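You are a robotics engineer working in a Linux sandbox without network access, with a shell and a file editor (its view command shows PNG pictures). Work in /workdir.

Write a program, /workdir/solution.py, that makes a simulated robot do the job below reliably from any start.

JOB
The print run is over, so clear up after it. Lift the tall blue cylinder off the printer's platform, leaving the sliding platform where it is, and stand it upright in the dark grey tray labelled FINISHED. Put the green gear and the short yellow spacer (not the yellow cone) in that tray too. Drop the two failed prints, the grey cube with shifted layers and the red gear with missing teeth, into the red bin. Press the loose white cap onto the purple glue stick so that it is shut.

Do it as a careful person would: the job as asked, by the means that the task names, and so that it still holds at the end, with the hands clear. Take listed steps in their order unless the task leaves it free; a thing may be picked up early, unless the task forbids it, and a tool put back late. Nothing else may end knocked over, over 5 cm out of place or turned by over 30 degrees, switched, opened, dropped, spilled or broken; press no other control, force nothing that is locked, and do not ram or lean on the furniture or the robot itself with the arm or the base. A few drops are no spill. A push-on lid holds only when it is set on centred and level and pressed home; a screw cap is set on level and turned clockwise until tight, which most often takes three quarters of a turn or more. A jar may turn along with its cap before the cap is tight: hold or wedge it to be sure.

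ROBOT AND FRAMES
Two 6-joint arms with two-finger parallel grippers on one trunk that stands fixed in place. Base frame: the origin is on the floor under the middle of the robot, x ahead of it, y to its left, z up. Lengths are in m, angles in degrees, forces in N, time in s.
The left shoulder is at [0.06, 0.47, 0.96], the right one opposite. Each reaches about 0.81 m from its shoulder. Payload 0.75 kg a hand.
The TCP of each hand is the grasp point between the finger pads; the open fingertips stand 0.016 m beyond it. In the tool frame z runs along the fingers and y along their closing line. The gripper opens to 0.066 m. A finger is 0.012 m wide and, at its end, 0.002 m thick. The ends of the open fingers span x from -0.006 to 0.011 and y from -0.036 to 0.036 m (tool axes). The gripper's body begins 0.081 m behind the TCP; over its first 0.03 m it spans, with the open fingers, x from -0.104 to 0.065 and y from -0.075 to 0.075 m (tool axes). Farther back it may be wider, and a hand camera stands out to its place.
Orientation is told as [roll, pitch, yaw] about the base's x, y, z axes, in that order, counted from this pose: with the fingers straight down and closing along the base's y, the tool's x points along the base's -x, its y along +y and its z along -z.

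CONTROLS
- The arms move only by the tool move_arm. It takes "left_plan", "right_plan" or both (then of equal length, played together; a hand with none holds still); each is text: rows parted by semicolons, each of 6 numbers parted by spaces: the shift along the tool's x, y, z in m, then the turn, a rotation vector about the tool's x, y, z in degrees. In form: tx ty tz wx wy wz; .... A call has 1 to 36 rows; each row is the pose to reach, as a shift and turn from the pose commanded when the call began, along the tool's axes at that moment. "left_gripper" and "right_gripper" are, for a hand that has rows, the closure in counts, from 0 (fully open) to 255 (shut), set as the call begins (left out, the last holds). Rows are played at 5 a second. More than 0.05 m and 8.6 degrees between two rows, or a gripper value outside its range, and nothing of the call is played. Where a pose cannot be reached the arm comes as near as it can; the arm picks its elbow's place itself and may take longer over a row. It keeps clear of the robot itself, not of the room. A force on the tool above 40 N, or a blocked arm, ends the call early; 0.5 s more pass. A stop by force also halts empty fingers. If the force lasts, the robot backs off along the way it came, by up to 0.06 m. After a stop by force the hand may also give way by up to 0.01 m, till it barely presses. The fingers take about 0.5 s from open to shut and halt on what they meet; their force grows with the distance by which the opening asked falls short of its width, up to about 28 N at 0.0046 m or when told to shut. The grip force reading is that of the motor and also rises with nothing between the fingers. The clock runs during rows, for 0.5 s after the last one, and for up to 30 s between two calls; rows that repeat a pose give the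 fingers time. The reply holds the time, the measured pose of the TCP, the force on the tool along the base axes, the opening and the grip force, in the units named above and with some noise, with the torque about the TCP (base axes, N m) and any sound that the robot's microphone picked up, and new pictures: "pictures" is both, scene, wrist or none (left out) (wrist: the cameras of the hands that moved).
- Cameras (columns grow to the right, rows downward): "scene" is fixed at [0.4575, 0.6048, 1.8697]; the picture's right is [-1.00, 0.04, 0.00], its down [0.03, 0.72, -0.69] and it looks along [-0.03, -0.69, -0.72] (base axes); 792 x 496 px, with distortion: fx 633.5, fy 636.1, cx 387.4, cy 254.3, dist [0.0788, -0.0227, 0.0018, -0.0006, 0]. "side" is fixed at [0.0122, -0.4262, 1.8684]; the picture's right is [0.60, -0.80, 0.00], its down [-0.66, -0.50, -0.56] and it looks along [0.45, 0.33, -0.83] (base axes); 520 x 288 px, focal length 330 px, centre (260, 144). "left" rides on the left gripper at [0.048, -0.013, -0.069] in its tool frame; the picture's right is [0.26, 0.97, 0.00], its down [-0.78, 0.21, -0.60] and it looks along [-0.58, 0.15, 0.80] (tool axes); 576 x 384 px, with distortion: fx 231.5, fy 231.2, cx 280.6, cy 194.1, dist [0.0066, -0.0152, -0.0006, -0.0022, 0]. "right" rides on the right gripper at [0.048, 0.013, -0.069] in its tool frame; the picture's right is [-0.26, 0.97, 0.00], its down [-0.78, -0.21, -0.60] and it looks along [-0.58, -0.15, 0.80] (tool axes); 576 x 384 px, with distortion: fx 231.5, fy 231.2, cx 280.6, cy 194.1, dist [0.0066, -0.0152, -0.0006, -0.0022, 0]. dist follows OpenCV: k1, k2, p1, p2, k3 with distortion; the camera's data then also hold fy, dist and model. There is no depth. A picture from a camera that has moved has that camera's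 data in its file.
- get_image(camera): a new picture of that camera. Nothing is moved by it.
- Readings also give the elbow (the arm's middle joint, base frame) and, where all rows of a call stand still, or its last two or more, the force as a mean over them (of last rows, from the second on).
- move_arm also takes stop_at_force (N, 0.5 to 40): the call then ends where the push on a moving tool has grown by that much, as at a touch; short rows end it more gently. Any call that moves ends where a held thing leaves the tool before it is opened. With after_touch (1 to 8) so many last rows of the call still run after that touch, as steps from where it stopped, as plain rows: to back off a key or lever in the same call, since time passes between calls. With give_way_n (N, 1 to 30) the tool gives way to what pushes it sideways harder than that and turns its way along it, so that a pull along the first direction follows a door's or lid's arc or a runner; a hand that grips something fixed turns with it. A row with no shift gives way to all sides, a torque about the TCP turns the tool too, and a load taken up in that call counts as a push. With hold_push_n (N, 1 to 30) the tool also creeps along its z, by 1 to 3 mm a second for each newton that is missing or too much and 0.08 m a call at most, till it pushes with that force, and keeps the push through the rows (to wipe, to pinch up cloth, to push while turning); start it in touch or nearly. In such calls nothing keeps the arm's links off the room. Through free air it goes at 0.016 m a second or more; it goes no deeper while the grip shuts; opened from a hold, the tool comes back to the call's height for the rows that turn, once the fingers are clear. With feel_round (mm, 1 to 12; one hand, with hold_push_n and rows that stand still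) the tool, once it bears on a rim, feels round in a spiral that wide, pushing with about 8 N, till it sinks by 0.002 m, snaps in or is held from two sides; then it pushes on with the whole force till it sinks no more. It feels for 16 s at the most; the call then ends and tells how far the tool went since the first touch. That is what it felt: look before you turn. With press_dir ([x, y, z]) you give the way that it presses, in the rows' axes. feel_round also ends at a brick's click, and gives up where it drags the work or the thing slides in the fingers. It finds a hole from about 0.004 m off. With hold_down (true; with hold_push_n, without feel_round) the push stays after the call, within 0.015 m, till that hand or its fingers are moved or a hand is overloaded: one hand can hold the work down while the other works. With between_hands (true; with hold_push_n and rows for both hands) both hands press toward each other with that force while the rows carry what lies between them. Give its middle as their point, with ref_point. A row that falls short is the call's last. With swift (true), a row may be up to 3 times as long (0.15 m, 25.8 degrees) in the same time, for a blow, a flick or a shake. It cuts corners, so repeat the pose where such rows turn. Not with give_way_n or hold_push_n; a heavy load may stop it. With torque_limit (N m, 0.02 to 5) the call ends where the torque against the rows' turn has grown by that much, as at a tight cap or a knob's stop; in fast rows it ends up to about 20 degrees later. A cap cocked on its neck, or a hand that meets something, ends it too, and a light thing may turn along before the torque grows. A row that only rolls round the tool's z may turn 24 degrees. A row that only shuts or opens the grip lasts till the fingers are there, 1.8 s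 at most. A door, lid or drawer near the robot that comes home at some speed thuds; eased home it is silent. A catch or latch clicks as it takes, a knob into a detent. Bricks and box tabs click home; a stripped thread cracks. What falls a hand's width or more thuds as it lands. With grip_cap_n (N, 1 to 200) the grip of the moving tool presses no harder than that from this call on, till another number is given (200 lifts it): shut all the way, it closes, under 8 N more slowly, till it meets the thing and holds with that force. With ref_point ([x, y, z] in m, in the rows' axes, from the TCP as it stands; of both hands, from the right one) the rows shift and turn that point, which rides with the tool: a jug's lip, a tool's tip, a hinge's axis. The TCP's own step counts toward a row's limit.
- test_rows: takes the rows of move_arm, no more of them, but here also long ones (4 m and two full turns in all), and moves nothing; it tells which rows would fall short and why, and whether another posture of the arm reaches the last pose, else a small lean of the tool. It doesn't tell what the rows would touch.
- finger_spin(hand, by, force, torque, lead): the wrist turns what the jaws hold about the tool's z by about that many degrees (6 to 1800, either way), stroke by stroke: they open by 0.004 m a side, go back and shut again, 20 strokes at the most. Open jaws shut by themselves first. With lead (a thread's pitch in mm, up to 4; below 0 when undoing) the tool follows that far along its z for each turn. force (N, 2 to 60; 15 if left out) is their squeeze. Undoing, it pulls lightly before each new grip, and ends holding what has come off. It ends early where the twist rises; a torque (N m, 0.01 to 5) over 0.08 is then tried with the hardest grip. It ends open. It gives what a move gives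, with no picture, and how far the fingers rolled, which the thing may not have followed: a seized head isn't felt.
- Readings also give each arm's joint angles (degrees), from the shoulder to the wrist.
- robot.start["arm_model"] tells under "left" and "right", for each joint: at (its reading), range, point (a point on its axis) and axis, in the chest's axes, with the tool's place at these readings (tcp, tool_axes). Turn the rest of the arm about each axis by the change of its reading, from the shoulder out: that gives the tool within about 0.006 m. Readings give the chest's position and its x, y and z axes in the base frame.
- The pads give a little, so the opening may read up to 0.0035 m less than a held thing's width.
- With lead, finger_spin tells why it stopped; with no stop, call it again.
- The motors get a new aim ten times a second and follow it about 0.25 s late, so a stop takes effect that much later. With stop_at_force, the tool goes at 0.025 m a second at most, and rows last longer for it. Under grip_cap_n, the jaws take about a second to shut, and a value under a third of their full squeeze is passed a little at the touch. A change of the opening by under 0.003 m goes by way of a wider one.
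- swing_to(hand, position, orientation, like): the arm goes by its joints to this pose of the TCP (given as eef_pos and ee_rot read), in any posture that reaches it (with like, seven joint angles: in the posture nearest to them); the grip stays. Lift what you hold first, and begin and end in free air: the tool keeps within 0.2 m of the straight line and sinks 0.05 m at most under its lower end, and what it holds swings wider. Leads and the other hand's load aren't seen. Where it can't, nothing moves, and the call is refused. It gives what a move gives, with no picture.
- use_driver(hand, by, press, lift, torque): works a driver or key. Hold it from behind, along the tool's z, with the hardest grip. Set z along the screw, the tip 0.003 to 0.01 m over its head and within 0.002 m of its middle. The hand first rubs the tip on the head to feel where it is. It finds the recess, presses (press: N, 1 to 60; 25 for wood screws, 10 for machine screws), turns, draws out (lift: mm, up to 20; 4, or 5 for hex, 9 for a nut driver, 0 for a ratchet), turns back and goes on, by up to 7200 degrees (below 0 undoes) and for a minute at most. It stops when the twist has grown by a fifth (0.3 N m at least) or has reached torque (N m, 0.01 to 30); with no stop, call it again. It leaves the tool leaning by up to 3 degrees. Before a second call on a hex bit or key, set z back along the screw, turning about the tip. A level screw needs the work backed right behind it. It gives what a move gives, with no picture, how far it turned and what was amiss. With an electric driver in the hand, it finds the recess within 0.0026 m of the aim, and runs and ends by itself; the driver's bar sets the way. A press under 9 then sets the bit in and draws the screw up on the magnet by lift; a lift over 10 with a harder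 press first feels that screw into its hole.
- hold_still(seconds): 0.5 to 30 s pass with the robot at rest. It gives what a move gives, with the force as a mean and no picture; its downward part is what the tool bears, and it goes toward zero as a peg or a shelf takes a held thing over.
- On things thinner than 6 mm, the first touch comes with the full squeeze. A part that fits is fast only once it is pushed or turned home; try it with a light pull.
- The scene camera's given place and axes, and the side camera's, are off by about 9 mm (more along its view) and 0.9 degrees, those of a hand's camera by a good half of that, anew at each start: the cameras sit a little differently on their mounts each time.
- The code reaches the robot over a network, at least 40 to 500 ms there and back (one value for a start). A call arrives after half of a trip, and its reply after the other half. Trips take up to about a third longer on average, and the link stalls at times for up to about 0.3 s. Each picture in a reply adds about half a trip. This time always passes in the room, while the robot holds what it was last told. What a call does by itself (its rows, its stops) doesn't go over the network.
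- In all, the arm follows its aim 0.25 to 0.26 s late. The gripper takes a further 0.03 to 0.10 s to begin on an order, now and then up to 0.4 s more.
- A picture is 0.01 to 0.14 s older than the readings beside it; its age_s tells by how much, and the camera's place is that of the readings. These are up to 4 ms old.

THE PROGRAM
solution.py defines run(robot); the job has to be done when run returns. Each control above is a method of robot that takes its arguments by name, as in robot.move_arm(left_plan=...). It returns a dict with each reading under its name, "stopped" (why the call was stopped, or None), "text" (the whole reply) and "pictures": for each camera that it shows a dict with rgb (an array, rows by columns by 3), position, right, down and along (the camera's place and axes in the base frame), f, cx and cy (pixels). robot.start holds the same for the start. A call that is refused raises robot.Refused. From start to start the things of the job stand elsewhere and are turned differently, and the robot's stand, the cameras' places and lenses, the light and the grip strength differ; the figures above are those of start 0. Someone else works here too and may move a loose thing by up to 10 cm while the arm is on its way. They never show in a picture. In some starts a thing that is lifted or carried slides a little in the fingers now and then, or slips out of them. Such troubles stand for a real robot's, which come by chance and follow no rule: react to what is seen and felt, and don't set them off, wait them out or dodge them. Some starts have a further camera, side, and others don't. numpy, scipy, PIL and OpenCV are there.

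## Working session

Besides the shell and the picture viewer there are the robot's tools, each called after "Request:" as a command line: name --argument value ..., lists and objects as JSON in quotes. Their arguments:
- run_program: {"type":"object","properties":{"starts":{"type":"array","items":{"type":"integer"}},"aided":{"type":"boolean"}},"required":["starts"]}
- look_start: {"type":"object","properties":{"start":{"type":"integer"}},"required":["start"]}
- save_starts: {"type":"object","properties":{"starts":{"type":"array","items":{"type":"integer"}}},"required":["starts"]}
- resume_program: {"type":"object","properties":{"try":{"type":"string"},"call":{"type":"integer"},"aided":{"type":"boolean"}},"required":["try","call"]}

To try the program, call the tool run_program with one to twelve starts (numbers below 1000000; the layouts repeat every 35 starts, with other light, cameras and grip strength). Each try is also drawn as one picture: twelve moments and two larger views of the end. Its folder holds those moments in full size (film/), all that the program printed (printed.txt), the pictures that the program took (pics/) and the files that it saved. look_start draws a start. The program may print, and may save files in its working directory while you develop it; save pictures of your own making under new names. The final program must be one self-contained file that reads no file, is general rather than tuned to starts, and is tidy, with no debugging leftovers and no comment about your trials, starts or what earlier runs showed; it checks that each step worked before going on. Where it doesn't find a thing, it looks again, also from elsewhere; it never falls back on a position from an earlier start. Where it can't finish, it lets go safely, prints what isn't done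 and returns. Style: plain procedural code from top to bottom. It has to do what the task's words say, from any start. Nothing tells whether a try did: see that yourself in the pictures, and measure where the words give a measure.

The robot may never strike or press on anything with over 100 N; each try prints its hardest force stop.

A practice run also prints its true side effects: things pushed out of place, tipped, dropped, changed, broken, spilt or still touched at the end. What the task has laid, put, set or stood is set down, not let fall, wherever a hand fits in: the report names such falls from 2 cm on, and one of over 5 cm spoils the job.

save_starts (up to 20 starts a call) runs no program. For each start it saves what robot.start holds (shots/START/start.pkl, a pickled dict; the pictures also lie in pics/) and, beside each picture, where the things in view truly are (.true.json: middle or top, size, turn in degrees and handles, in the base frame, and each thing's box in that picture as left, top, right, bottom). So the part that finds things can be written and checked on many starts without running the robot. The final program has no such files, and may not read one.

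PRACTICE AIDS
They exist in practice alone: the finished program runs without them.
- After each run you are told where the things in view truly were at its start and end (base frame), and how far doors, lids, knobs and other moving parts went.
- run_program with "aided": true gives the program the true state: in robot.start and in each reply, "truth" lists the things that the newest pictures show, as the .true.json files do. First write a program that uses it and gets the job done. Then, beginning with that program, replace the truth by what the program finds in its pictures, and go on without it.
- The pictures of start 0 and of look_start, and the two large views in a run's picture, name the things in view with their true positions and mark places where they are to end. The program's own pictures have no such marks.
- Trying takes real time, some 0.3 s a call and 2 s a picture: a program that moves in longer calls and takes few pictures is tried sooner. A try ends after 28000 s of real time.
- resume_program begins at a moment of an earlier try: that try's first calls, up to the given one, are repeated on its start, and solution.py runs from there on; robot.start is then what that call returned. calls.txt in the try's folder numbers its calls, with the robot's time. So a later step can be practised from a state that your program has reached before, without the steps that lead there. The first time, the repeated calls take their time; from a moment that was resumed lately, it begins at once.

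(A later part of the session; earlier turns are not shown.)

```bash
cd /workdir && sed -n 100,130p runs/019_start832/trace.txt; cat src/a_head.py src/b_shapes.py src/c_vision.py
```

```text
 80    slide True [426. -74. 961.] miss [-0.8  0.3 -0. ] 0.2 F [-11. -12.   1.]
 81     ## moved cube [5. 5. 4.] tilt 10
 81    gap 0.0 -> 28.9
 82    slide True [426. -73. 981.] miss [ 0.5 -0.7  0.7] 0.3 F [ -0.  -2. -10.]
 83    slide True [ 414.  -81. 1010.] miss [ 1.2 -1.1 -0.9] 0.3 F [12. 12. -1.]
 84    see right want None   bin load [12.7 -0.  16.9] [-4.7 -6.7 -3.1] lean 0.4/11
 84   ## SHIFT bin [-41.9   2.4   0. ]
 85   travel right True [ 420.   10. 1111.] tilt 45 miss 1 q [ 47  22  60  21  57 -25]
 86   see right want bin MISSING [-41.    0.5   0.6] sti load [12.7 -0.  16.9] [-1.5 -7.2  0.9] lean 0.5/11
 87    adopt scene bin [479.  60. 940.] 0.75 [-1.2 -0.3  0.5]
 87   see scene want bin OK [-1.2 -0.2  0.5] bin,cap,gre,red,tra 
 88   travel right True [ 459.   10. 1111.] tilt 45 miss 6 q [ 44  29  51  20  60 -24]
 89   see right want bin OK [-0.5 -0.3  0.5] bin,cub load [ 2.9  0.  26.7] [ 3.3  4.3 -1.3] lean 1.0/11
 90   slide True [ 458.   19. 1087.] miss [0.9 0.3 1.1] 0.4 F [ -7. -10.  -2.]
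 91    !! heard: thud
 91   gap 36.0 -> 35.4
 92   slide True [ 454.   10. 1112.] miss [ 0.  -0.4  2.2] 0.3 F [ -1.  -1. -10.]
 93   travel right True [ 290. -470. 1170.] tilt 8 miss 1 q [ -1 -26  94   3 105   0]
 95   == comb cube
 95   comb cube -> False
 95  see_to cube -> True
 95  == see_to red gear
 95    plan red gear ('bin', 'left', 30, 14, 18)
 96    travel left True [ 281.   60. 1018.] tilt 30 miss 1 q [-64   3  99   8  47 -15]
 97    see left want red gear OK [-1.4 -1.8 -0. ] bin,cap,cyl,red,tra 
 98    slide True [291.  46. 986.] miss [ 1.2  1.1 -1.3] 0.5 F [ 1. -2.  8.]
 99    see left want red gear OK [-1.3 -1.6 -0. ] bin,cyl,red,tra 
100    slide True [300.  35. 961.] miss [ 1.3 -0.  -0.3] 0.2 F [-8. 14. -1.]
101    gap 0.0 -> 50.2
102    slide True [302.  34. 982.] miss [ 0.1  0.5 -0.8] 0.3 F [ -0.   0. -11.]
103    slide True [ 296.   42. 1014.] miss [-0.8  0.5 -0.5] 0.2 F [  0.  -0. -10.]
"""Clears up after a print run: sorts the prints into tray and bin, then shuts the glue stick.

Things are found by fitting their outlines to the pictures. One Kalman filter holds the poses of
the things together with the errors of the joint readings and of the fixed cameras. Lengths are in
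metres and angles in degrees. A thing is a dict: its name, the middle of its foot (at) and its axes (turn).
"""

import cv2
import numpy as np
from scipy.ndimage import maximum_filter, maximum_filter1d
from scipy.spatial.transform import Rotation

TABLE = 0.94
PLATFORM = 1.044
UP = np.array([0.0, 0.0, 1.0])
SIDE = {"left": 1, "right": -1}


# ---------------------------------------------------------------- geometry

def turn(vector):
    """Rotation matrix of a rotation vector."""
    return cv2.Rodrigues(np.radians(np.asarray(vector, float)))[0]


def turn_vector(matrix):
    return Rotation.from_matrix(matrix).as_rotvec(degrees=True)


def rz(angle):
    return turn([0, 0, angle])


def ry(angle):
    return turn([0, angle, 0])


def aligning(vector, direction):
    """The smallest rotation that points a vector in a direction."""
    across = np.cross(vector, direction)
    size = np.linalg.norm(across)
    return turn(across / max(size, 1e-9) * np.degrees(np.arctan2(size, vector @ direction)))


def bearing(vector):
    return np.degrees(np.arctan2(vector[1], vector[0]))


def lean(thing):
    """How far a thing is from standing upright."""
    return np.degrees(np.arccos(np.clip(thing["turn"][2, 2], -1, 1)))


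def placed(thing, points):
    """Points given in a thing's own axes, in the frame that the thing is given in."""
    return points @ thing["turn"].T + thing["at"]


def relative(frame, points):
    """The inverse of placed."""
    return (points - frame["at"]) @ frame["turn"]


def nudged(thing, change):
    return dict(thing, at=thing["at"] + change[:3], turn=turn(change[3:]) @ thing["turn"])


def ramp(value, middle, width):
    return np.clip(0.5 + (value - middle) / width, 0, 1)


def grid(*ranges):
    return np.stack(np.meshgrid(*ranges, indexing="ij"), -1).reshape(-1, len(ranges))


# ---------------------------------------------------------------- the things

def lathe(*profile):
    """Corner points of a convex round body, given as (radius, height) pairs."""
    a = np.linspace(0, 2 * np.pi, 48, endpoint=False)
    return np.concatenate([np.c_[r * np.cos(a), r * np.sin(a), np.full(48, z)] for r, z in profile])


def slab(length, width, heights, corner=0.0, shift=(0.0, 0.0)):
    """Corner points of a rounded rectangle, at each of the heights."""
    a = np.radians(np.arange(0, 360, 15) + 7.5)
    x = np.sign(np.cos(a)) * (length / 2 - corner) + corner * np.cos(a) + shift[0]
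    y = np.sign(np.sin(a)) * (width / 2 - corner) + corner * np.sin(a) + shift[1]
    return np.concatenate([np.c_[x, y, np.full(24, z)] for z in heights])


def gear(colour):
    return dict(parts=[(colour, lathe((0.0273, 0), (0.0273, 0.016)))], lines=[lathe((0.0041, 0.016))],
                radius=0.027, height=0.016, teeth=18, width=0.054, hold=0.008)


# Parts are convex and have one colour each; lines lie on the top face. The fingers take a thing at
# the height "hold", where it is "width" wide. "walls" is half the outer size and the wall's thickness.
SHAPES = {
    "bin": dict(parts=[("red", np.r_[slab(0.228, 0.139, [0], 0.004), slab(0.233, 0.151, [0.124], 0.003)])],
                lines=[], radius=0.09, height=0.125, walls=(0.1175, 0.076, 0.008), yaws=(-15, 0, 15)),
    "tray": dict(parts=[("slate", np.r_[slab(0.131, 0.191, [0], 0.008), slab(0.142, 0.199, [0.033], 0.012)])],
                 lines=[], radius=0.075, height=0.035, walls=(0.07, 0.1, 0.008), yaws=range(-40, 41, 20)),
    "cylinder": dict(parts=[("blue", lathe((0.0308, 0), (0.0308, 0.01), (0.0155, 0.0485))),
                            ("blue", lathe((0.0155, 0.0485), (0.0153, 0.131), (0.0107, 0.138)))],
                     lines=[], radius=0.03, height=0.138, width=0.031, hold=0.088),
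    "stick": dict(parts=[("purple", lathe((0.0128, 0.0095), (0.0128, 0.0668))),
                         ("purple", lathe((0.0107, 0.0668), (0.0107, 0.0745))),
                         ("black", lathe((0.0129, 0), (0.0129, 0.0095))),
                         ("white", lathe((0.0083, 0.0745), (0.0083, 0.085)))],
                  lines=[lathe((0.0083, 0.085))], radius=0.014, height=0.085, width=0.0256, hold=0.045),
    "green gear": gear("green"),
    "red gear": gear("red"),
    "spacer": dict(parts=[("yellow", lathe((0.0168, 0), (0.0168, 0.024)))], lines=[lathe((0.0063, 0.024))],
                   radius=0.017, height=0.024, width=0.0336, hold=0.012),
    "cube": dict(parts=[("grey", slab(0.0246, 0.0246, [0, 0.0095], shift=(-0.0041, -0.0009))),
                        ("grey", slab(0.0246, 0.0246, [0.0095, 0.018], shift=(0.0005, -0.0009))),
                        ("grey", slab(0.0246, 0.0246, [0.018, 0.025], shift=(0.0041, 0.0013)))],
                 lines=[slab(0.0246, 0.0246, [0.025], shift=(0.0041, 0.0013))],
                 radius=0.015, height=0.025, yaws=range(0, 360, 20), width=0.027, hold=0.012),
    "cap": dict(parts=[("white", lathe((0.0138, 0), (0.0138, 0.0253), (0.0121, 0.028)))], lines=[],
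                radius=0.014, height=0.028, width=0.0276, hold=0.015),
}


def middle(thing):
    return placed(thing, UP * SHAPES[thing["name"]]["height"] / 2)


def corners(thing):
    return placed(thing, np.concatenate([points for _, points in SHAPES[thing["name"]]["parts"]]))


def within(box, point, margin=0.0):
    """Whether a point lies over the inside of the tray or bin, at least a margin from its walls."""
    length, width, wall = SHAPES[box["name"]]["walls"]
    return bool((np.abs(relative(box, point)[..., :2]) < np.array([length, width]) - wall - margin).all())


def prisms(thing):
    """A thing as upright prisms: rows of x, y, yaw, half length, half width, corner radius, bottom, top."""
    shape = SHAPES[thing["name"]]
    rows = []
    if "walls" in shape:
        length, width, wall = shape["walls"]
        for sign in (-1, 1):
            for x, y, *half in ((length - wall / 2, 0, wall / 2, width), (0, width - wall / 2, length, wall / 2)):
                at = placed(thing, sign * np.array([x, y, 0]))
                rows.append([*at[:2], bearing(thing["turn"][:, 0]), *half, 0, TABLE, TABLE + shape["height"]])
        return rows
    for _, points in shape["parts"]:
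        points = placed(thing, points)
        centre, size, yaw = cv2.minAreaRect(np.float32(1000 * points[:, :2]))
        half = np.array(size) / 2000
        corner = half.min() if "yaws" not in shape and lean(thing) < 20 else 0
        rows.append([*np.array(centre) / 1000, yaw, *half, corner, points[:, 2].min(), points[:, 2].max()])
    return rows


def prism_distances(points, rows):
    """Signed distance from each point to each prism."""
    x, y, yaw, length, width, corner, low, high = np.float32(rows).T
    px, py, pz = np.moveaxis(np.float32(points), -1, 0)[..., None]
    cos, sin = np.cos(np.radians(yaw)), np.sin(np.radians(yaw))
    a = np.abs((px - x) * cos + (py - y) * sin) - (length - corner)
    b = np.abs((py - y) * cos - (px - x) * sin) - (width - corner)
    a = np.sqrt(np.maximum(a, 0) ** 2 + np.maximum(b, 0) ** 2) + np.minimum(np.maximum(a, b), 0) - corner
    b = np.maximum(pz - high, low - pz)
    return np.sqrt(np.maximum(a, 0) ** 2 + np.maximum(b, 0) ** 2) + np.minimum(np.maximum(a, b), 0)


# ---------------------------------------------------------------- fitting things to one picture

# Hue range, least saturation, most saturation and least brightness, with the table taken as white.
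COLOURS = {
    "green": (95, 150, 0.16, 2.0, 0.08),
    "red": (-16, 11, 0.33, 2.0, 0.10),
    "yellow": (38, 68, 0.28, 2.0, 0.20),
    "purple": (248, 300, 0.28, 2.0, 0.10),
    "blue": (192, 217, 0.42, 2.0, 0.12),
    "slate": (195, 228, 0.14, 0.56, 0.12),
}


def lens(picture):
    return dict(f=picture["f"], fy=picture.get("fy", picture["f"]), cx=picture["cx"], cy=picture["cy"],
                dist=picture.get("dist", np.zeros(5)))


def project(view, points):
    """Pixel places of points."""
    q = (points - view["position"]) @ view["axes"].T
    depth = np.maximum(q[..., 2], 0.002)
    x, y = np.clip(q[..., 0] / depth, -9, 9), np.clip(q[..., 1] / depth, -9, 9)
    k1, k2, p1, p2, k3 = view["dist"]
    rr = np.minimum(x * x + y * y, 2.6)
    gain = 1 + rr * (k1 + rr * (k2 + rr * k3))
    u = x * gain + 2 * p1 * x * y + p2 * (rr + 2 * x * x)
    v = y * gain + 2 * p2 * x * y + p1 * (rr + 2 * y * y)
    return np.stack([view["cx"] + view["f"] * u, view["cy"] + view["fy"] * v], -1)


def sample(image, uv):
    """Values of an image at pixel places; zero outside it."""
    places = np.asarray(uv, np.float32).reshape(-1, uv.shape[-2], 2)
    return cv2.remap(image, places, None, cv2.INTER_LINEAR).reshape(uv.shape[:-1] + image.shape[2:])


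def masked(view, point_sets):
    """The view with the convex outline of each set of points, and a rim round it, left out."""
    still_open = view["open"].copy()
    for points in point_sets:
        if ((points - view["position"]) @ view["axes"][2]).max() > 0.01:
            hull = cv2.convexHull(np.rint(project(view, points)).astype(np.int32))
            cv2.fillConvexPoly(still_open, hull, 0)
            cv2.polylines(still_open, [hull], True, 0, 5)
    return dict(view, open=still_open)


def table_white(view, rgb, before):
    """The colour of the table top in a picture, or the colour from before if too little of it shows."""
    table = grid(np.arange(0.22, 0.7, 0.006), np.arange(-0.55, 0.6, 0.006), [TABLE])
    uv = project(view, table)[None]
    pixels = sample(rgb, uv)[sample(view["open"], uv) > 0.99]
    pixels = pixels[(pixels.min(1) > 0.6 * pixels.max(1)) & (pixels.min(1) > 80)]
    if len(pixels) < 150:
        return before
    pixels = pixels[pixels.sum(1) >= np.percentile(pixels.sum(1), 25)]
    unclipped = pixels[pixels.max(1) < 245]
    tint = np.median(unclipped if len(unclipped) > 50 else pixels, axis=0)
    return tint * np.median(pixels[:, 1]) / tint[1]


def colour_map(view, colour):
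    """How well each pixel matches a colour, from 0 to 1."""
    if colour not in view["maps"]:
        hue, saturation, value = view["hsv"].transpose(2, 0, 1)
        if colour in COLOURS:
            low, high, least, most, dark = COLOURS[colour]
            off = np.abs((hue - (low + high) / 2 + 180) % 360 - 180)
            match = ramp(-off, (low - high) / 2, 6) * ramp(saturation, least, 0.1) * ramp(-saturation, -most, 0.1)
            match *= ramp(value, dark, 0.06)
        elif colour == "black":
            match = ramp(-value, -0.4, 0.2)
        else:
            match = ramp(-saturation, -0.27, 0.1) * ramp(value, 0.45 if colour == "white" else 0.2, 0.1)
        view["maps"][colour] = match.astype(np.float32)
    return view["maps"][colour]


def inside(hull, uv):
    """Which pixel places lie inside a convex outline."""
    along = np.roll(hull, -1, 0) - hull
    outward = along[:, ::-1] * [1, -1]
    return (uv @ outward.T <= (hull * outward).sum(1)).all(-1)


def outline(view, thing, most=70):
    """Sample points along a thing's edges in a view: their places on the thing, outward normals and colours."""
    shape = SHAPES[thing["name"]]
    pieces = shape["parts"] + [("line", points) for points in shape["lines"]]
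    hulls = []
    for _, points in pieces:
        uv = project(view, placed(thing, points))
        order = cv2.convexHull(uv.astype(np.float32), returnPoints=False)[:, 0]
        hulls.append((uv[order], points[order]))
    longest = max(cv2.arcLength(uv.astype(np.float32), True) for uv, _ in hulls)
    spots, normals, colours = [], [], []
    for index, (uv, points) in enumerate(hulls):
        along = np.roll(uv, -1, 0) - uv
        lengths = np.linalg.norm(along, axis=1) + 1e-9
        ends = np.cumsum(lengths)
        stations = np.arange(0, ends[-1], max(longest / most, 1.5))
        k = np.searchsorted(ends, stations)
        share = (1 - (ends[k] - stations) / lengths[k])[:, None]
        here = uv[k] + share * along[k]
        normal = along[k, ::-1] * [1, -1] / lengths[k, None]
        covered = np.zeros(len(k), bool)
        for other in range(len(shape["parts"])):
            if other != index:
                covered |= inside(hulls[other][0], here + normal)
        keep = ~covered
        if pieces[index][0] == "line":
            ray = view["position"] - placed(thing, points.mean(0))
            keep = covered & (ray @ thing["turn"][:, 2] > 0.1 * np.linalg.norm(ray))
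        spots.append((points[k] + share * (np.roll(points, -1, 0)[k] - points[k]))[keep])
        normals.append(normal[keep])
        colours += [pieces[index][0]] * keep.sum()
    return np.concatenate(spots), np.concatenate(normals), np.array(colours)


def showing(view, thing):
    """The share of a thing that lies in the open part of a view."""
    points = corners(thing)
    ahead = (points - view["position"]) @ view["axes"][2] > 0.015
    if ahead.mean() < 0.9:
        return 0.0
    return float((sample(view["open"], project(view, placed(thing, outline(view, thing, 30)[0]))[None]) > 0.99).mean())


def edge_profiles(view, uv, normals, colours, reach):
    """Edge strength along each normal, counted only where the part's own colour ends (red may lie before red)."""
    steps = np.arange(-reach - 2, reach + 2.01, 0.5)
    path = uv[:, None] + steps[:, None] * normals[:, None]
    across = normals[:, None, ::-1] * [1, -1]
    values = sum(sample(view["image"], path + k * across) for k in (-1, 0, 1)) / 3
    change = values[:, 5:-3] - values[:, 3:-5]
    strength = np.linalg.norm(change, axis=2) / (values[:, 4:-4].mean(2) + 0.3)
    for colour in set(colours) - {"line"}:
        rows = colours == colour
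        match = sample(colour_map(view, colour), path[rows])
        if colour in COLOURS:
            beyond = match[:, 8:] * (1 - match[:, -1:] if colour == "red" else 1)
            strength[rows] *= np.clip(1.5 * (match[:, :-8] - beyond), 0, 1)
        else:
            strength[rows] *= match[:, :-8]
    return steps[4:-4], strength * (sample(view["open"], path[:, 4:-4]) > 0.99)


def find_edges(view, thing, reach):
    """For each outline point: how far out the picture's edge lies, how clear it is and whether it counts."""
    spots, normals, colours = outline(view, thing)
    uv = project(view, placed(thing, spots))
    steps, strength = edge_profiles(view, uv, normals, colours, reach)
    peaks = (strength[:, 1:-1] >= strength[:, :-2]) & (strength[:, 1:-1] > strength[:, 2:])
    merit = peaks * np.sqrt(strength[:, 1:-1]) * np.exp(-(steps[1:-1] / reach) ** 2)
    rows, k = np.arange(len(uv)), merit.argmax(1) + 1
    before, peak, after = strength[rows, k - 1], strength[rows, k], strength[rows, k + 1]
    offset = steps[k] + 0.25 * np.clip((before - after) / np.minimum(before - 2 * peak + after, -1e-9), -1, 1)
    clear = (merit.max(1) > 0) * ramp(peak, 0.025, 0.03)
    counts = sample(view["open"], uv[None])[0] > 0.99
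    teeth = SHAPES[thing["name"]].get("teeth")
    if teeth:
        rim = colours != "line"
        reached = np.where(clear[rim] > 0.5, offset[rim], -99)
        tips = maximum_filter1d(reached, 2 * int(round(rim.sum() / teeth / 2)) + 1, mode="wrap")
        counts[rim] &= reached >= tips - 0.4
    return spots, normals, colours, offset, clear, counts


def edge_slopes(view, points, normals):
    """Pixels that each edge point moves along its normal for a metre along each axis."""
    moved = project(view, points + 1e-4 * np.eye(3)[:, None]) - project(view, points)
    return (moved * normals).sum(2).T / 1e-4


def pixel_radius(view, thing):
    return SHAPES[thing["name"]]["radius"] * view["f"] / max((middle(thing) - view["position"]) @ view["axes"][2], 0.03)


def vote(view, thing, slack):
    """Slides and scales the outline to where most edges agree; returns that agreement and the moved thing."""
    spots, normals, colours = outline(view, thing, 40)
    points = placed(thing, spots)
    ray = middle(thing) - view["position"]
    pixel = np.linalg.norm(ray) / view["f"] * max(ray @ view["axes"][2] / np.linalg.norm(ray), 0.1) ** 1.5
    reach = int(np.clip(min(0.7 * pixel_radius(view, thing), 2 * max(slack[:3]) / pixel), 4, 28))
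    steps, strength = edge_profiles(view, project(view, points), normals, colours, reach + 4)
    strength = cv2.GaussianBlur(np.sqrt(np.minimum(strength, 0.16)), (0, 0), sigmaX=1 + reach / 8, sigmaY=0.01)
    first = np.cross(view["axes"][1], ray)
    first /= np.linalg.norm(first)
    across = np.linspace(-reach, reach, min(2 * reach + 1, 21)) * pixel
    on_level = slack[2] < 0.002
    shifts = grid(across, across, [0] if on_level else np.linspace(-0.15, 0.15, 11))
    shifts = shifts @ [first, np.cross(ray, first) / np.linalg.norm(ray), ray]
    if on_level:
        shifts -= shifts[:, 2:] * ray / min(ray[2], -0.01)
    k = np.rint((shifts @ edge_slopes(view, points, normals).T - steps[0]) * 2).astype(int)
    agreement = np.pad(strength, ((0, 0), (1, 1)))[np.arange(len(spots)), np.clip(k + 1, 0, len(steps) + 1)].mean(1)
    agreement = (agreement + 1e-6) / (1 + 0.03 * ((shifts / slack[:3]) ** 2).sum(1))
    best = agreement.argmax()
    return agreement[best], dict(thing, at=thing["at"] + shifts[best])


def refine(view, thing, slack, expected):
    """Fits a thing's pose to the edges. Slack is how far each of its six pose values may be from the expected.

    The fit also tells what the edges alone say: "free" is the change they ask for, "doubt" its covariance.
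    """
    prior = np.diag(1 / np.r_[slack, 0.5 if "teeth" in SHAPES[thing["name"]] else 0.25] ** 2)
    widest = float(np.clip(0.2 * pixel_radius(view, thing), 2.5, 10))
    for reach in np.rint(2 * np.geomspace(widest, 2, 5)) / 2:
        spots, normals, colours, offset, clear, counts = find_edges(view, thing, reach)
        points = placed(thing, spots)
        slopes = edge_slopes(view, points, normals)
        rows = np.c_[slopes, np.radians(np.cross(points - thing["at"], slopes)), colours != "line"]
        away = np.r_[thing["at"] - expected["at"], turn_vector(thing["turn"] @ expected["turn"].T), 0]
        change = np.zeros(7)
        for _ in range(4):
            weight = counts * clear / (1 + ((offset - rows @ change) / (reach / 3)) ** 2) ** 2
            evidence = rows.T @ (rows * weight[:, None])
            change = np.linalg.solve(evidence + prior, rows.T @ (weight * offset) - prior @ away)
        thing = nudged(thing, change[:6])
    misses = offset - rows @ change
    agrees = counts * clear * np.exp(-(misses / max(0.9, 0.02 * pixel_radius(view, thing))) ** 2 / 2)
    doubt = np.linalg.inv(evidence + np.diag(np.r_[[25] * 3, [0.001] * 3, prior[6, 6]]))
    free = doubt @ (rows.T @ (weight * misses) - np.r_[np.zeros(6), prior[6, 6] * change[6]])
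    return dict(thing, support=agrees.sum() / max(counts.sum(), 8), free=free[:6], doubt=doubt[:6, :6])


def plain_likeness(view, thing):
    """Whether a colourless thing is an even patch on bare table: bluer than it, and bright (cap) or dull (cube)."""
    centre = project(view, middle(thing))
    rim = project(view, placed(thing, outline(view, thing, 40)[0]))
    top = SHAPES[thing["name"]]["parts"][-1][1]
    top = top[top[:, 2] == top[:, 2].max()]
    face = project(view, placed(thing, np.concatenate([top.mean(0) + k * (top - top.mean(0)) for k in (0.3, 0.6)])))[None]
    ring = np.concatenate([centre + k * (rim - centre) for k in (1.5, 2)])[None]
    plain = (sample(view["open"], ring) > 0.99) & (np.max([sample(colour_map(view, c), ring) for c in COLOURS], axis=0) < 0.5)
    _, saturation, value = sample(view["hsv"], ring)[plain].T
    face = np.log(sample(view["image"], face)[sample(view["open"], face) > 0.99] + 0.01)
    table = np.log(sample(view["image"], ring)[plain][(saturation < 0.3) & (value > 0.25)] + 0.01)
    if len(face) < 8 or len(table) < 10:
        return 0.0
    level = np.median(face[:, 1])
    brighter = level - np.median(table[:, 1])
    even = ramp(-np.percentile(np.abs(face[:, 1] - level), 60), -0.06, 0.07)
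    own, other = (np.median(colour[:, 2:] - colour[:, :2], axis=0) for colour in (face, table))
    if thing["name"] == "cap":
        shade = even * ramp(brighter, 0.06, 0.1) * ramp(level, -0.22, 0.15) * ramp(-other[0], -0.09, 0.05)
    else:
        shade = (0.75 + 0.25 * even) * ramp(-abs(level + 0.45), -0.47, 0.1) * ramp(own[0], 0.04, 0.06)
        shade *= 1 if pixel_radius(view, thing) > 10 else ramp(-brighter, -0.35, 0.2)
    return shade * ramp(own[0] - other[0], 0.05, 0.04) * ramp(own[1] - other[1], 0.04, 0.03) * ramp(len(table) / plain.sum(), 0.6, 0.2)


def likeness(view, thing):
    """How sure it is, from 0 to 1, that the fitted outline shows this very thing."""
    sure = thing["support"] * ramp(showing(view, thing), 0.35, 0.3)
    colour, points = SHAPES[thing["name"]]["parts"][0]
    if sure == 0 or colour not in COLOURS:
        return float(sure and sure * plain_likeness(view, thing))
    uv = project(view, placed(thing, points.mean(0) + 0.7 * (points - points.mean(0))))[None]
    filled = sample(colour_map(view, colour) * view["open"], uv).sum() / (sample(view["open"], uv).sum() + 1)
    return float(sure * ramp(filled, 0.5, 0.4))


def seeds(view, name, low, high, level):
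    """Likely places of a thing within a rectangle, best first."""
    shape = SHAPES[name]
    step, pad = max(0.002, shape["radius"] / 8), 3 * shape["radius"]
    xs, ys = (np.arange(low[k] - pad, high[k] + pad, step) for k in (0, 1))
    points = grid(xs, ys, [level + 0.55 * shape["height"]]).reshape(len(xs), len(ys), 3)
    uv = project(view, points)
    colour = shape["parts"][0][0]
    match = sample(colour_map(view, colour) * view["open"], uv)
    size = 0.55 * shape["radius"] / step
    near, far = (cv2.GaussianBlur(match, (0, 0), k * size) for k in (1, 2.5))
    response = near - 0.7 * far - 0.1
    if colour not in COLOURS:
        tint = sample(np.log((view["image"][..., 2] + 0.03) / (view["image"][..., 0] + 0.03)), uv) * match
        inner, outer = (cv2.GaussianBlur(tint, (0, 0), k * size) for k in (1, 2.5))
        response = (inner / (near + 0.01) - outer / (far + 0.01)) * ramp(near, 0.6, 0.4) - 0.004
    wanted = ((points[..., :2] >= low) & (points[..., :2] <= high)).all(-1)
    wanted &= (points - view["position"]) @ view["axes"][2] > 0.04
    peaks = (response >= maximum_filter(response, int(3 * size) | 1)) & (response > 0) & wanted
    return [np.r_[point[:2], level] for point in points[peaks][np.argsort(-response[peaks])]]


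def fit_from(view, start, slack, yaws=(0,)):
    """The best fit that begins at a rough pose, trying the given turns about the upright."""
    tries = sorted((vote(view, dict(start, turn=rz(yaw) @ start["turn"]), slack) for yaw in yaws), key=lambda t: -t[0])
    fits = []
    for _, thing in tries[:3]:
        fit = refine(view, vote(view, thing, slack)[1], slack, dict(thing, at=start["at"]))
        fits.append(dict(fit, sure=likeness(view, fit)))
    return max(fits, key=lambda fit: fit["sure"])
```

```bash
cd /workdir && cat src/d_arm.py src/e_world.py
```

```text
# ---------------------------------------------------------------- the arms

# For each joint: the step from the joint before it, and which of its own axes it turns about.
LINKS = [((0, 0, 0), 2), ((0, 0, 0), 1), ((0.0596, 0, 0.3), 1), ((0, 0, 0.3), 2), ((0, 0, 0), 1), ((0, 0, 0), 2)]
HAND_LENGTH = 0.1997
LOWEST = np.array([-150, -80, 22, -150, -90, -160])
HIGHEST = np.array([150, 62, 160, 150, 117, 160])
FINGERS_DOWN = np.diag([-1.0, 1.0, -1.0])
FULL_GAP = 0.066
FLAT = 58


def shoulder(side):
    return np.array([0.06, 0.47 * SIDE[side], 0.96])


def hand_axes(yaw, tilt):
    """Tool axes with a level closing line; tilt swings the fingers from straight down toward the yaw."""
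    return rz(yaw) @ ry(-tilt) @ FINGERS_DOWN


def tilt_of(tool):
    return 180 - lean(tool)


def chain(side, angles):
    """The tool's pose for these joint angles, with the joints' places and the tool's motion per degree."""
    at, axes, joints, lines = shoulder(side), np.eye(3), [], []
    for (step, axis), angle in zip(LINKS, angles):
        at = at + axes @ step
        axes = axes @ turn(angle * np.eye(3)[axis])
        joints.append(at)
        lines.append(axes[:, axis])
    joints, lines, at = np.array(joints), np.array(lines), at + HAND_LENGTH * axes[:, 2]
    return dict(at=at, turn=axes, joints=joints, slopes=np.r_[np.radians(np.cross(lines, at - joints)).T, lines.T])


def posture(side, tool):
    """Joint angles for a tool pose with the elbow up, or None where the arm does not reach it."""
    wrist = tool["at"] - HAND_LENGTH * tool["turn"][:, 2] - shoulder(side)
    upper, fore, span = np.hypot(0.0596, 0.3), 0.3, np.linalg.norm(wrist)
    if not 0.1 < span < upper + fore:
        return None
    crook = np.arctan2(0.0596, 0.3)
    lift = np.arccos(wrist[2] / span) - np.arccos((upper ** 2 + span ** 2 - fore ** 2) / (2 * upper * span)) - crook
    bend = np.arccos((span ** 2 - upper ** 2 - fore ** 2) / (2 * upper * fore)) + crook
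    rest = (rz(bearing(wrist)) @ ry(np.degrees(lift + bend))).T @ tool["turn"]
    sign = 1 if rest[0, 2] > 0 else -1
    angles = np.array([bearing(wrist), np.degrees(lift), np.degrees(bend), bearing(sign * rest[:, 2]),
                       sign * np.degrees(np.arccos(np.clip(rest[2, 2], -1, 1))), bearing(sign * rest[2] * [-1, 1, 0])])
    return angles if ((angles > LOWEST) & (angles < HIGHEST)).all() else None


def solve(side, tool, seed, offsets=0.0, straight=False):
    """Joint readings near the seed for a tool pose. Straight gives up the yaw to keep the forearm unrolled."""
    weights = np.diag([1000, 1000, 1000, 2, 2, 0 if straight else 2.0]) ** 2
    pull = np.diag([0, 0, 0, 100.0 * straight, 0, 0])
    angles = np.array(seed, float)
    for _ in range(12):
        now = chain(side, angles + offsets)
        miss = np.r_[tool["at"] - now["at"], turn_vector(tool["turn"] @ now["turn"].T)]
        pushed = now["slopes"].T @ weights
        step = np.linalg.solve(pushed @ now["slopes"] + pull + 0.05 * np.eye(6), pushed @ miss - pull @ angles)
        angles = np.clip(angles + np.clip(step, -20, 20), LOWEST - 7, HIGHEST + 4)
        if np.abs(step).max() < 0.01:
            break
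    return angles


def offsets(cell, side):
    """By how much the true joint angles are thought to differ from the readings."""
    return cell["errors"][SLOTS[side]].reshape(2, 6).sum(0)


def tool_pose(cell, side):
    return chain(side, cell[side]["angles"] + offsets(cell, side))


def angles_for(cell, side, tool, seed=None):
    """Joint readings that truly bring the tool to a pose, or None."""
    seed = posture(side, tool) if seed is None else seed
    if seed is None:
        return None
    if tilt_of(tool) > FLAT:
        seed = seed * [1, 1, 1, 0, 1, 0]
    return solve(side, tool, seed, offsets(cell, side), tilt_of(tool) > FLAT)


def read(cell, reply):
    """Takes both arms' readings from a reply."""
    cell["heard"] += str(reply.get("heard", ""))
    for side, sign in SIDE.items():
        arm = cell[side]
        seed = np.array(reply[side + "_joint angles"])[[0, 1, 3, 4, 5, 6]] * [-sign, 1, 1, -sign, 1, -sign]
        axes = Rotation.from_euler("xyz", reply[side + "_ee_rot"], degrees=True).as_matrix() @ FINGERS_DOWN
        angles = solve(side, dict(at=np.array(reply[side + "_eef_pos"]), turn=axes), seed)
        fade(cell, side, np.linalg.norm(angles - arm.get("angles", angles)))
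        arm.update(angles=angles, gap=reply[side + "_finger_gap"], force=np.array(reply[side + "_wrist_force"]))


def expected_lag(cell, side, angles, ways):
    """Reading minus command at each joint, after it has turned the given way (0 up, 1 down)."""
    reach = np.linalg.norm((chain(side, angles)["at"] - shoulder(side))[:2])
    lags = np.array([[-0.1, 0.15, -0.05, -0.2, -0.2, -0.1], [0.1, 4.2 * reach, 0.65, 0.2, 0.55, 0.1]])
    return (lags + cell[side]["learnt"])[ways, range(6)]


def swing(cell, side, aim):
    """Sets the commanded pose outright, so that later rows count from a known pose."""
    tool = chain(side, aim)
    angles = Rotation.from_matrix(tool["turn"] @ FINGERS_DOWN).as_euler("xyz", degrees=True)
    try:
        read(cell, cell["robot"].swing_to(hand=side, position=tool["at"].tolist(), orientation=angles.tolist()))
        cell[side]["aim"] = aim
    except cell["robot"].Refused:
        cell[side]["aim"] = cell[side]["angles"]


def play(cell, side, aims, **options):
    """Commands a list of joint angles as rows. Returns the last reply; its "stopped" tells of trouble."""
    arm = cell[side]
    while aims:
        batch, aims = aims[:36], aims[36:]
        origin = chain(side, arm["aim"])
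        rows = [np.r_[relative(origin, tool["at"]), turn_vector(origin["turn"].T @ tool["turn"])]
                for tool in (chain(side, aim) for aim in batch)]
        options[side + "_plan"] = "; ".join(" ".join(f"{value:.6f}" for value in row) for row in rows)
        try:
            reply = cell["robot"].move_arm(**options)
        except cell["robot"].Refused:
            return dict(stopped="refused", pictures={})
        read(cell, reply)
        arm["aim"] = batch[-1]
        if reply["stopped"] or "out of reach" in reply["text"]:
            arm["aim"] = arm["angles"]
            if "commanded pose is now the measured one" not in reply["text"]:
                swing(cell, side, arm["angles"] - expected_lag(cell, side, arm["angles"], arm["ways"]))
            return dict(reply, stopped=reply["stopped"] or "out of reach")
    return reply


def follow(cell, side, path, pace=0.04, learn=True, **options):
    """Moves through a list of joint readings, making up for the joints' lag. True if nothing stopped it."""
    arm = cell[side]
    aims, ways, last = [arm["aim"]], arm["ways"], arm["angles"]
    for angles in path:
        ways = np.where(np.abs(angles - last) > 0.08, (angles < last).astype(int), ways)
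        last = np.where(np.abs(angles - last) > 0.08, angles, last)
        start, aim = aims[-1], angles - expected_lag(cell, side, angles, ways)
        motion = np.array([chain(side, between)["slopes"] @ (aim - start) for between in np.linspace(start, aim, 5)])
        shift, spin = np.linalg.norm(motion.reshape(5, 2, 3), axis=2).max(0)
        count = max(shift / pace, spin / 7, np.abs(aim - start).max() / 7)
        aims += list(np.linspace(start, aim, int(count) + 2)[1:])
    reply = play(cell, side, aims[1:] + aims[-1:], **options)
    arm["ways"] = ways
    if learn and not reply["stopped"]:
        learnt = arm["learnt"][ways, range(6)] + 0.6 * (arm["angles"] - path[-1])
        arm["learnt"][ways, range(6)] = np.clip(learnt, -1.2, 1.2)
    return not reply["stopped"]


def line(cell, side, start, goal):
    """Joint readings along a straight line of the tool, from a posture to a pose."""
    begin = chain(side, start + offsets(cell, side))
    change = np.r_[goal["at"] - begin["at"], turn_vector(goal["turn"] @ begin["turn"].T)]
    path = [start]
    for share in np.linspace(0, 1, int(np.linalg.norm(change[:3]) / 0.015) + 2)[1:]:
        path.append(angles_for(cell, side, nudged(begin, share * change), path[-1]))
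    return path[1:]


def slide(cell, side, goal, tolerance=None, **options):
    """Moves the tool straight to a pose; with a tolerance it corrects until it is that near."""
    for _ in range(5):
        if not follow(cell, side, line(cell, side, cell[side]["angles"], goal), 0.02, **options):
            return False
        miss = np.linalg.norm(tool_pose(cell, side)["at"] - goal["at"])
        if tolerance is None or miss < tolerance:
            return True
    return miss < 2 * tolerance + 0.001


def set_gap(cell, side, gap):
    """Opens or shuts the fingers where they are."""
    counts = int(np.clip(round(255 * (1 - gap / FULL_GAP)), 0, 255))
    play(cell, side, [cell[side]["aim"]] * 3, **{side + "_gripper": counts})


# ---------------------------------------------------------------- keeping track of the room

# Where each arm, fixed camera and thing has its values in the filter. An arm has six steady errors of
# its readings and six passing ones, which fade as it moves on; the others have a shift and a turn.
SLOTS = {"left": slice(0, 12), "right": slice(12, 24)}
SLOTS.update({name: slice(24 + 6 * k, 30 + 6 * k) for k, name in enumerate(["scene", "side", *SHAPES])})
STEADY = np.array([1.5, 1.0, 1.5, 3.0, 2.2, 1.5])
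PASSING = np.array([0.15, 0.15, 0.2, 0.3, 0.25, 0.2])
WORK_AREA = np.array([[0.2, -0.68], [0.74, 0.56]])
PRINTER_AREA = np.array([[0.5, -0.55], [0.88, 0.1]])


def fade(cell, side, travel):
    keep, slot, spread = np.exp(-travel / 30), slice(SLOTS[side].start + 6, SLOTS[side].stop), cell["spread"]
    cell["errors"][slot] *= keep
    spread[slot] *= keep
    spread[:, slot] *= keep
    spread[slot, slot] += (1 - keep ** 2) * np.diag(PASSING ** 2)


def finger_corners(gap):
    """For each finger, in the tool frame: a point up its outer edge, its two tip corners, a point up its inner edge."""
    half = np.array([[0.0143, 0.0138, -0.0135], [0.0083, 0.0007, 0.0165], [-0.0018, 0.0004, 0.0158], [-0.0119, 0.003, -0.0142]])
    return np.array([(half + [0, gap / 2, 0]) * [1, sign, 1] for sign in (1, -1)])


def find_mount(pictures, side):
    """Where a hand's camera truly sits in the tool frame, from the outline of the dark, open fingers."""
    s = SIDE[side]
    axes = np.array([[0.256 * s, 0.9667, 0], [-0.7757, 0.2054 * s, -0.5967], [-0.5769, 0.1528 * s, 0.8024]])
    position = np.array([0.0478, -0.01265 * s, -0.069])
    grey = cv2.GaussianBlur(np.float32([picture["rgb"] for picture in pictures]).mean((0, 3)), (0, 0), 0.7)
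    ends = finger_corners(FULL_GAP)
    along = np.repeat(np.diff(ends, axis=1).reshape(6, 3), 8, axis=0)
    points = np.repeat(ends[:, :3].reshape(6, 3), 8, axis=0) + np.tile(np.linspace(0.15, 0.85, 8), 6)[:, None] * along

    def camera(error):
        return dict(lens(pictures[0]), position=position + error[:3], axes=axes @ turn(error[3:]).T)

    def rise(uv, normal, width):
        return sample(grey, uv + width * normal) - sample(grey, uv - width * normal)

    error = np.zeros(6)
    tangents = project(camera(error), points + 1e-3 * along) - project(camera(error), points)
    normals = tangents[:, ::-1] * [1, -1] * np.repeat([-1, 1], 24)[:, None] / np.linalg.norm(tangents, axis=1)[:, None]
    shifts = grid(*[np.arange(-0.015, 0.0151, 0.001)] * 3)
    uv = project(camera(error), points - shifts[:, None])
    dark = sample(grey, uv - 2.5 * normals)
    error[:3] = shifts[np.clip(rise(uv, normals, 2.5) / (dark + 20), -1, 1).sum(1).argmax()]
    prior = np.diag(1 / np.array([0.005] * 3 + [0.35] * 3) ** 2)
    for reach in (5, 4, 3, 2, 2):
        uv, steps = project(camera(error), points), np.arange(-reach, reach + 0.01, 0.1)
        slope = rise(uv[:, None] + steps[:, None] * normals[:, None], normals[:, None], 0.8)
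        offset = steps[slope.argmax(1)]
        weight = 4 * (slope.max(1) > 10) * (np.abs(offset) < reach - 0.05) / (1 + (3 * offset / reach) ** 2)
        rows = np.array([((project(camera(error + nudge), points) - uv) * normals).sum(1) / nudge.sum()
                         for nudge in np.diag([1e-5] * 3 + [1e-2] * 3)]).T
        error += np.linalg.solve(rows.T @ (rows * weight[:, None]) + prior, rows.T @ (weight * offset) - prior @ error)
    return camera(error)


def aimed(cell, view):
    """The view with its camera where the filter now puts it, and how the filter's errors move that camera."""
    camera, slopes = view["camera"], np.zeros((6, len(cell["errors"])))
    if camera in SIDE:
        tool, mount = tool_pose(cell, camera), cell[camera]["mount"]
        slopes[:, SLOTS[camera]] = np.tile(tool["slopes"], 2)
        position, axes, pivot = placed(tool, mount["position"]), mount["axes"] @ tool["turn"].T, tool["at"]
    else:
        error, given = cell["errors"][SLOTS[camera]], view["given"]
        slopes[:, SLOTS[camera]] = np.eye(6)
        position = pivot = given["position"] + error[:3]
        axes = np.array([given["right"], given["down"], given["along"]]) @ turn(error[3:]).T
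    return dict(view, position=position, axes=axes, pivot=pivot, slopes=slopes)


def arm_outlines(cell, side):
    """Sets of points that enclose an arm's links, its hand and its load."""
    tool, ball = tool_pose(cell, side), lathe((0.03, -0.04), (0.05, 0), (0.03, 0.04))[::4]
    root, elbow, wrist = tool["joints"][[0, 2, 3]]
    body = slab(0.17, 0.15, [-0.13, -0.06], 0.05, (-0.02, 0))
    fingers = slab(0.04, cell[side]["gap"] + 0.03, [-0.07, 0.016])
    return [np.r_[root + ball, elbow + ball], np.r_[elbow + ball, wrist + ball], np.r_[wrist + ball, placed(tool, body)],
            np.r_[placed(tool, fingers), corners(held_pose(cell, side)) if cell[side]["load"] else ball + wrist]]


def make_view(cell, camera, picture):
    """A picture with its camera, white-balanced on the table top, with the robot's own parts left out."""
    rgb = picture["rgb"].astype(np.float32)
    view = aimed(cell, dict(lens(picture), camera=camera, given=picture, maps={}))
    view["open"] = np.pad(np.ones(np.subtract(rgb.shape[:2], 4), np.float32), 2)
    if camera in SIDE:
        ends = finger_corners(cell[camera]["gap"])
        fingers = [np.vstack([f[1:3], f[1] + 1.9 * (f[0] - f[1]), f[2] + 2.2 * (f[3] - f[2]), [-0.02, 0.1 * sign, -0.05]])
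                   for f, sign in zip(ends, (1, -1))]
        view = masked(view, [placed(tool_pose(cell, camera), finger) for finger in fingers])
    else:
        view = masked(view, arm_outlines(cell, "left") + arm_outlines(cell, "right"))
    bare = masked(view, [corners(thing) for thing in cell["things"].values()])
    white = table_white(bare, rgb, cell["white"].get(camera, np.float32([200, 183, 163])))
    cell["white"][camera] = white
    view["image"] = cv2.GaussianBlur(rgb / white, (0, 0), 0.7)
    view["hsv"] = cv2.cvtColor(view["image"], cv2.COLOR_RGB2HSV)
    return view


def leverage(arm):
    """Converts a small shift and turn about one point to those of a point that lies an arm away from it."""
    matrix = np.eye(6)
    matrix[:3, 3:] = np.radians(np.cross(np.eye(3), arm).T)
    return matrix


def surprise(fit, expected):
    """The change of pose that the edges of a fit ask for."""
    return np.r_[fit["at"] - expected["at"], turn_vector(fit["turn"] @ expected["turn"].T)] + fit["free"]


def sight_slopes(view, thing):
    """How the filter's errors change where a view shows a thing."""
    slopes = -leverage(thing["at"] - view["pivot"]) @ view["slopes"]
    slopes[:, SLOTS[thing["name"]]] += np.eye(6)
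    return slopes


def absorb(cell, view, fit):
    """Updates the filter with a fit, unless the two disagree."""
    thing, ray = cell["things"][fit["name"]], middle(fit) - view["position"]
    big = "walls" in SHAPES[fit["name"]]
    floor = np.diag([(0.002 if big else 0.0004) ** 2 + 0.003 ** 2 * ray @ ray] * 3 + [1 if big else 6] * 3)
    floor[:3, :3] += 0.015 ** 2 * np.outer(ray, ray)
    slopes, miss = sight_slopes(view, fit), surprise(fit, thing)
    weights = np.linalg.inv(slopes @ cell["spread"] @ slopes.T + fit["doubt"] + floor)
    if miss @ weights @ miss > 22:
        return False
    gain = cell["spread"] @ slopes.T @ weights
    change = gain @ miss
    cell["errors"] += change
    spread = cell["spread"] - gain @ slopes @ cell["spread"]
    cell["spread"] = (spread + spread.T) / 2
    for name, other in cell["things"].items():
        cell["things"][name] = nudged(other, change[SLOTS[name]])
    thing = cell["things"][fit["name"]]
    thing["trust"] = max(thing["trust"], fit["sure"] * min(1, pixel_radius(view, fit) / 20))
    return True


def boxes(cell):
    return [cell["things"][name] for name in ("tray", "bin") if name in cell["things"]]


def resting_level(cell, name, at):
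    """Height of what lies under a place: the table, the floor of the tray or bin, or the printer's platform."""
    if "walls" not in SHAPES[name] and any(within(box, at) for box in boxes(cell)):
        return TABLE + 0.004
    if name == "cap" and "stick" in cell["things"] and np.abs(at - placed(cell["things"]["stick"], UP * SEATED)).max() < 0.015:
        return TABLE + SEATED
    return PLATFORM if name == "cylinder" and at[2] > TABLE + 0.06 else TABLE


def believe(cell, thing, doubt=0.1, trust=0.0):
    """Starts to track a thing anew, standing upright at about this pose."""
    name, slot = thing["name"], SLOTS[thing["name"]]
    at = np.r_[thing["at"][:2], resting_level(cell, name, thing["at"])]
    cell["things"][name] = dict(name=name, at=at, turn=rz(bearing(thing["turn"][:, 0])), trust=trust)
    cell["spread"][slot] = cell["spread"][:, slot] = 0
    cell["spread"][slot, slot] = np.diag(np.array([doubt, doubt, 0.0005 if at[2] == TABLE else 0.001, 0.3, 0.3, 30]) ** 2)


def adopt(cell, view, fit):
    """Takes a fit as a thing's new place, unless its height, size or lean rule that out."""
    before = dict(cell["things"]), cell["spread"].copy()
    believe(cell, fit)
    if absorb(cell, view, fit):
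        return True
    cell["things"], cell["spread"] = before
    return False


def prism_corners(row):
    x, y, yaw, length, width, corner, low, high = row
    return placed(dict(at=np.array([x, y, 0]), turn=rz(yaw)), slab(2 * length, 2 * width, [low, high], corner))


def unhidden(cell, view, thing):
    """The view without the well-known things that may stand in front of this one."""
    screens, centre = [], middle(thing)
    for name, other in cell["things"].items():
        if name != thing["name"] and other["trust"] > 0.3:
            rows = prisms(other)
            now, nearer = prism_distances([centre, centre + 0.01 * (view["position"] - centre)], rows)
            big = "walls" in SHAPES[thing["name"]] and "walls" not in SHAPES[name]
            screens += [prism_corners(row) for row, hides in zip(rows, nearer < now) if hides or big]
    return masked(view, screens)


def slack_in(cell, view, thing):
    """How far a fit may stray from the place and lean expected in this view."""
    if view["camera"] not in SIDE:
        return np.array([0.05, 0.05, 0.001, 0.3, 0.3, 10])
    slopes = sight_slopes(view, thing)
    slopes[:, SLOTS[thing["name"]]] = 0
    spread = np.sqrt(np.diag(slopes @ cell["spread"] @ slopes.T))
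    return np.r_[0.05, 0.05, 0.003 + spread[2], 1 + spread[3:5], 10]


def candidates(cell, view, name, area, level, most=5):
    """Fits of a thing at its likeliest places in a rectangle, best first."""
    others = [other for other in cell["things"].values() if other["name"] != name]
    plain = SHAPES[name]["parts"][0][0] not in COLOURS
    bare = masked(view, [corners(other) for other in others if other["name"] == "bin" or
                         (plain and other["name"] in ("tray", "stick", "cylinder"))])
    fits = []
    for at in seeds(bare, name, *area, level)[:most]:
        start = dict(name=name, at=at, turn=np.eye(3))
        if showing(view, start) > 0.2:
            yaws = SHAPES[name].get("yaws", [0])
            fits.append(fit_from(unhidden(cell, view, start), start, slack_in(cell, view, start), yaws))
    return sorted(fits, key=lambda fit: -fit["sure"])


def home_area(name):
    """The rectangle and the height at which a thing is to be looked for at first."""
    return (PRINTER_AREA, PLATFORM) if name == "cylinder" else (WORK_AREA, TABLE)


def track(cell, view, name, wanted=False):
    """Looks for one thing in a view, first where it is thought to be. True if the view shows it."""
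    thing = cell["things"].get(name)
    area, level = home_area(name)
    if thing:
        clear = unhidden(cell, view, thing)
        in_sight = showing(clear, thing) > 0.3 and pixel_radius(view, thing) > 5
        if in_sight:
            yaws = (0, 90, 180, 270) if name == "cube" and thing["trust"] < 0.7 else (0,)
            fit = fit_from(clear, thing, slack_in(cell, view, thing), yaws)
            if thing["trust"] > 0.4 and fit["support"] > 0.55:
                fit["sure"] = max(fit["sure"], 0.5)
            in_place = np.linalg.norm(np.subtract(*project(view, np.array([middle(fit), middle(thing)])))) < pixel_radius(view, thing)
            if fit["sure"] > 0.45 and (absorb(cell, view, fit) or in_place and thing["trust"] > 0.3 and not wanted):
                return True
            if fit["sure"] > 0.6 and adopt(cell, view, fit):
                return True
        if not (wanted or in_sight or thing["trust"] < 0.3):
            return False
        if thing["trust"] > 0.3:
            area, level = np.clip(thing["at"][:2] + [[-0.15], [0.15]], [0.15, -0.75], [0.9, 0.65]), thing["at"][2]
    for fit in candidates(cell, view, name, area, level):
        near = thing and np.linalg.norm(fit["at"] - thing["at"]) < 0.15
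        better = fit["sure"] * min(1, pixel_radius(view, fit) / 20) > (thing["trust"] if thing else 0)
        if fit["sure"] > 0.45 and near and absorb(cell, view, fit):
            return True
        if fit["sure"] > (0.6 if thing else 0.4) and (near or better) and adopt(cell, view, fit):
            return True
    return False


def held_pose(cell, side):
    """The pose in the room of what a hand holds."""
    tool, load = tool_pose(cell, side), cell[side]["load"]
    return dict(load, at=placed(tool, load["at"]), turn=tool["turn"] @ load["turn"])


def top_support(view, thing):
    """The share of the outline of a thing's top end that the picture bears out."""
    spots, _, _, offset, clear, counts = find_edges(view, thing, 2)
    top = spots[:, 2] > 0.94 * SHAPES[thing["name"]]["height"]
    return (clear * counts * (np.abs(offset) < 1.5))[top].sum() / max(top.sum(), 1)


def measure_load(cell, side, view):
    """Fits what the hand holds, in the tool frame, since it may have slid in the fingers."""
    load = cell[side]["load"]
    view = dict(view, position=cell[side]["mount"]["position"], axes=cell[side]["mount"]["axes"])
    slack = np.array([0.005, 0.001, 0.005, 2, 8, 2])
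    sunk = [dict(load, at=placed(load, -depth * UP)) for depth in np.arange(0, SHAPES[load["name"]]["height"] / 3, 0.007)]
    fits = [refine(view, vote(view, start, slack)[1], slack, start) for start in sunk]
    fit = max(fits, key=lambda fit: fit["support"] + top_support(view, fit) + 0.15 * (fit is fits[0]))
    if fit["support"] < 0.5:
        return False
    lever, miss = leverage(load["at"] - PINCH), surprise(fit, load)
    noise = fit["doubt"] + lever @ np.diag([0.0008] * 3 + [3] * 3) ** 2 @ lever.T
    down = np.r_[load["turn"][:, 2], 0, 0, 0]
    for slip, swivel, sag in ((0.0005, 0.6, 0), (0.002, 2, 0.012), (0.005, 6, 0.012)):
        spread = np.diag([slip, 0.0002, slip, 0.4 + swivel / 10, swivel, 0.4 + swivel / 10]) ** 2
        prior = lever @ spread @ lever.T + sag ** 2 * np.outer(down, down)
        weights = np.linalg.inv(prior + noise)
        if miss @ weights @ miss < 9:
            break
    cell[side]["load"] = nudged(load, prior @ weights @ miss)
    return True


def observe(cell, camera, picture, wanted=None):
    """Brings the filter up to date with one picture. Returns the names of the things that it shows."""
    view, shown = make_view(cell, camera, picture), set()
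    held = [cell[side]["load"]["name"] for side in SIDE if cell[side]["load"]]
    if camera in SIDE and cell[camera]["load"]:
        if measure_load(cell, camera, view):
            shown.add(cell[camera]["load"]["name"])
        view = masked(view, [corners(held_pose(cell, camera))])
    for name in SHAPES:
        if name not in held + cell["binned"] and track(cell, aimed(cell, view), name, name == wanted):
            shown.add(name)
    cell["shown"] = shown
    return shown


def glance(cell, wanted=None):
    """Takes pictures with the fixed cameras, until one shows what is wanted. Returns all that they show."""
    shown = set()
    for camera in cell["fixed"]:
        if wanted not in shown:
            shown |= observe(cell, camera, cell["robot"].get_image(camera=camera)["pictures"][camera], wanted)
    return shown


def look(cell, side, wanted=None):
    """Takes a picture with a hand's camera from where it is."""
    reply = play(cell, side, [cell[side]["aim"]], pictures="wrist")
    picture = reply["pictures"].get(side) or cell["robot"].get_image(camera=side)["pictures"][side]
    arm = cell[side]
    if len(arm["album"]) < 4 and arm["gap"] > FULL_GAP - 0.0004:
        arm["album"].append(picture)
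        arm["mount"] = find_mount(arm["album"], side)
    return observe(cell, side, picture, wanted)


def set_up(robot):
    """The state of the whole job, with what the first pictures show."""
    start = robot.start
    size = max(slot.stop for slot in SLOTS.values())
    cell = dict(robot=robot, things={}, binned=[], unclear=[], white={}, printer=None, ground=np.zeros((0, 2)), heard="",
                snapped=False, busy="right", errors=np.zeros(size), spread=np.zeros((size, size)),
                fixed=[camera for camera in ("scene", "side") if camera in start["pictures"]])
    for side in SIDE:
        cell["spread"][SLOTS[side], SLOTS[side]] = np.diag(np.r_[STEADY, PASSING] ** 2)
        album = [start["pictures"][side]]
        cell[side] = dict(load=None, ways=np.zeros(6, int), learnt=np.zeros((2, 6)), album=album, mount=find_mount(album, side))
    read(cell, start)
    for camera in cell["fixed"]:
        along = np.r_[start["pictures"][camera]["along"], 0, 0, 0]
        cell["spread"][SLOTS[camera], SLOTS[camera]] = np.diag([0.012 ** 2] * 3 + [1.2] * 3) + 0.02 ** 2 * np.outer(along, along)
        observe(cell, camera, start["pictures"][camera])
    return cell
```

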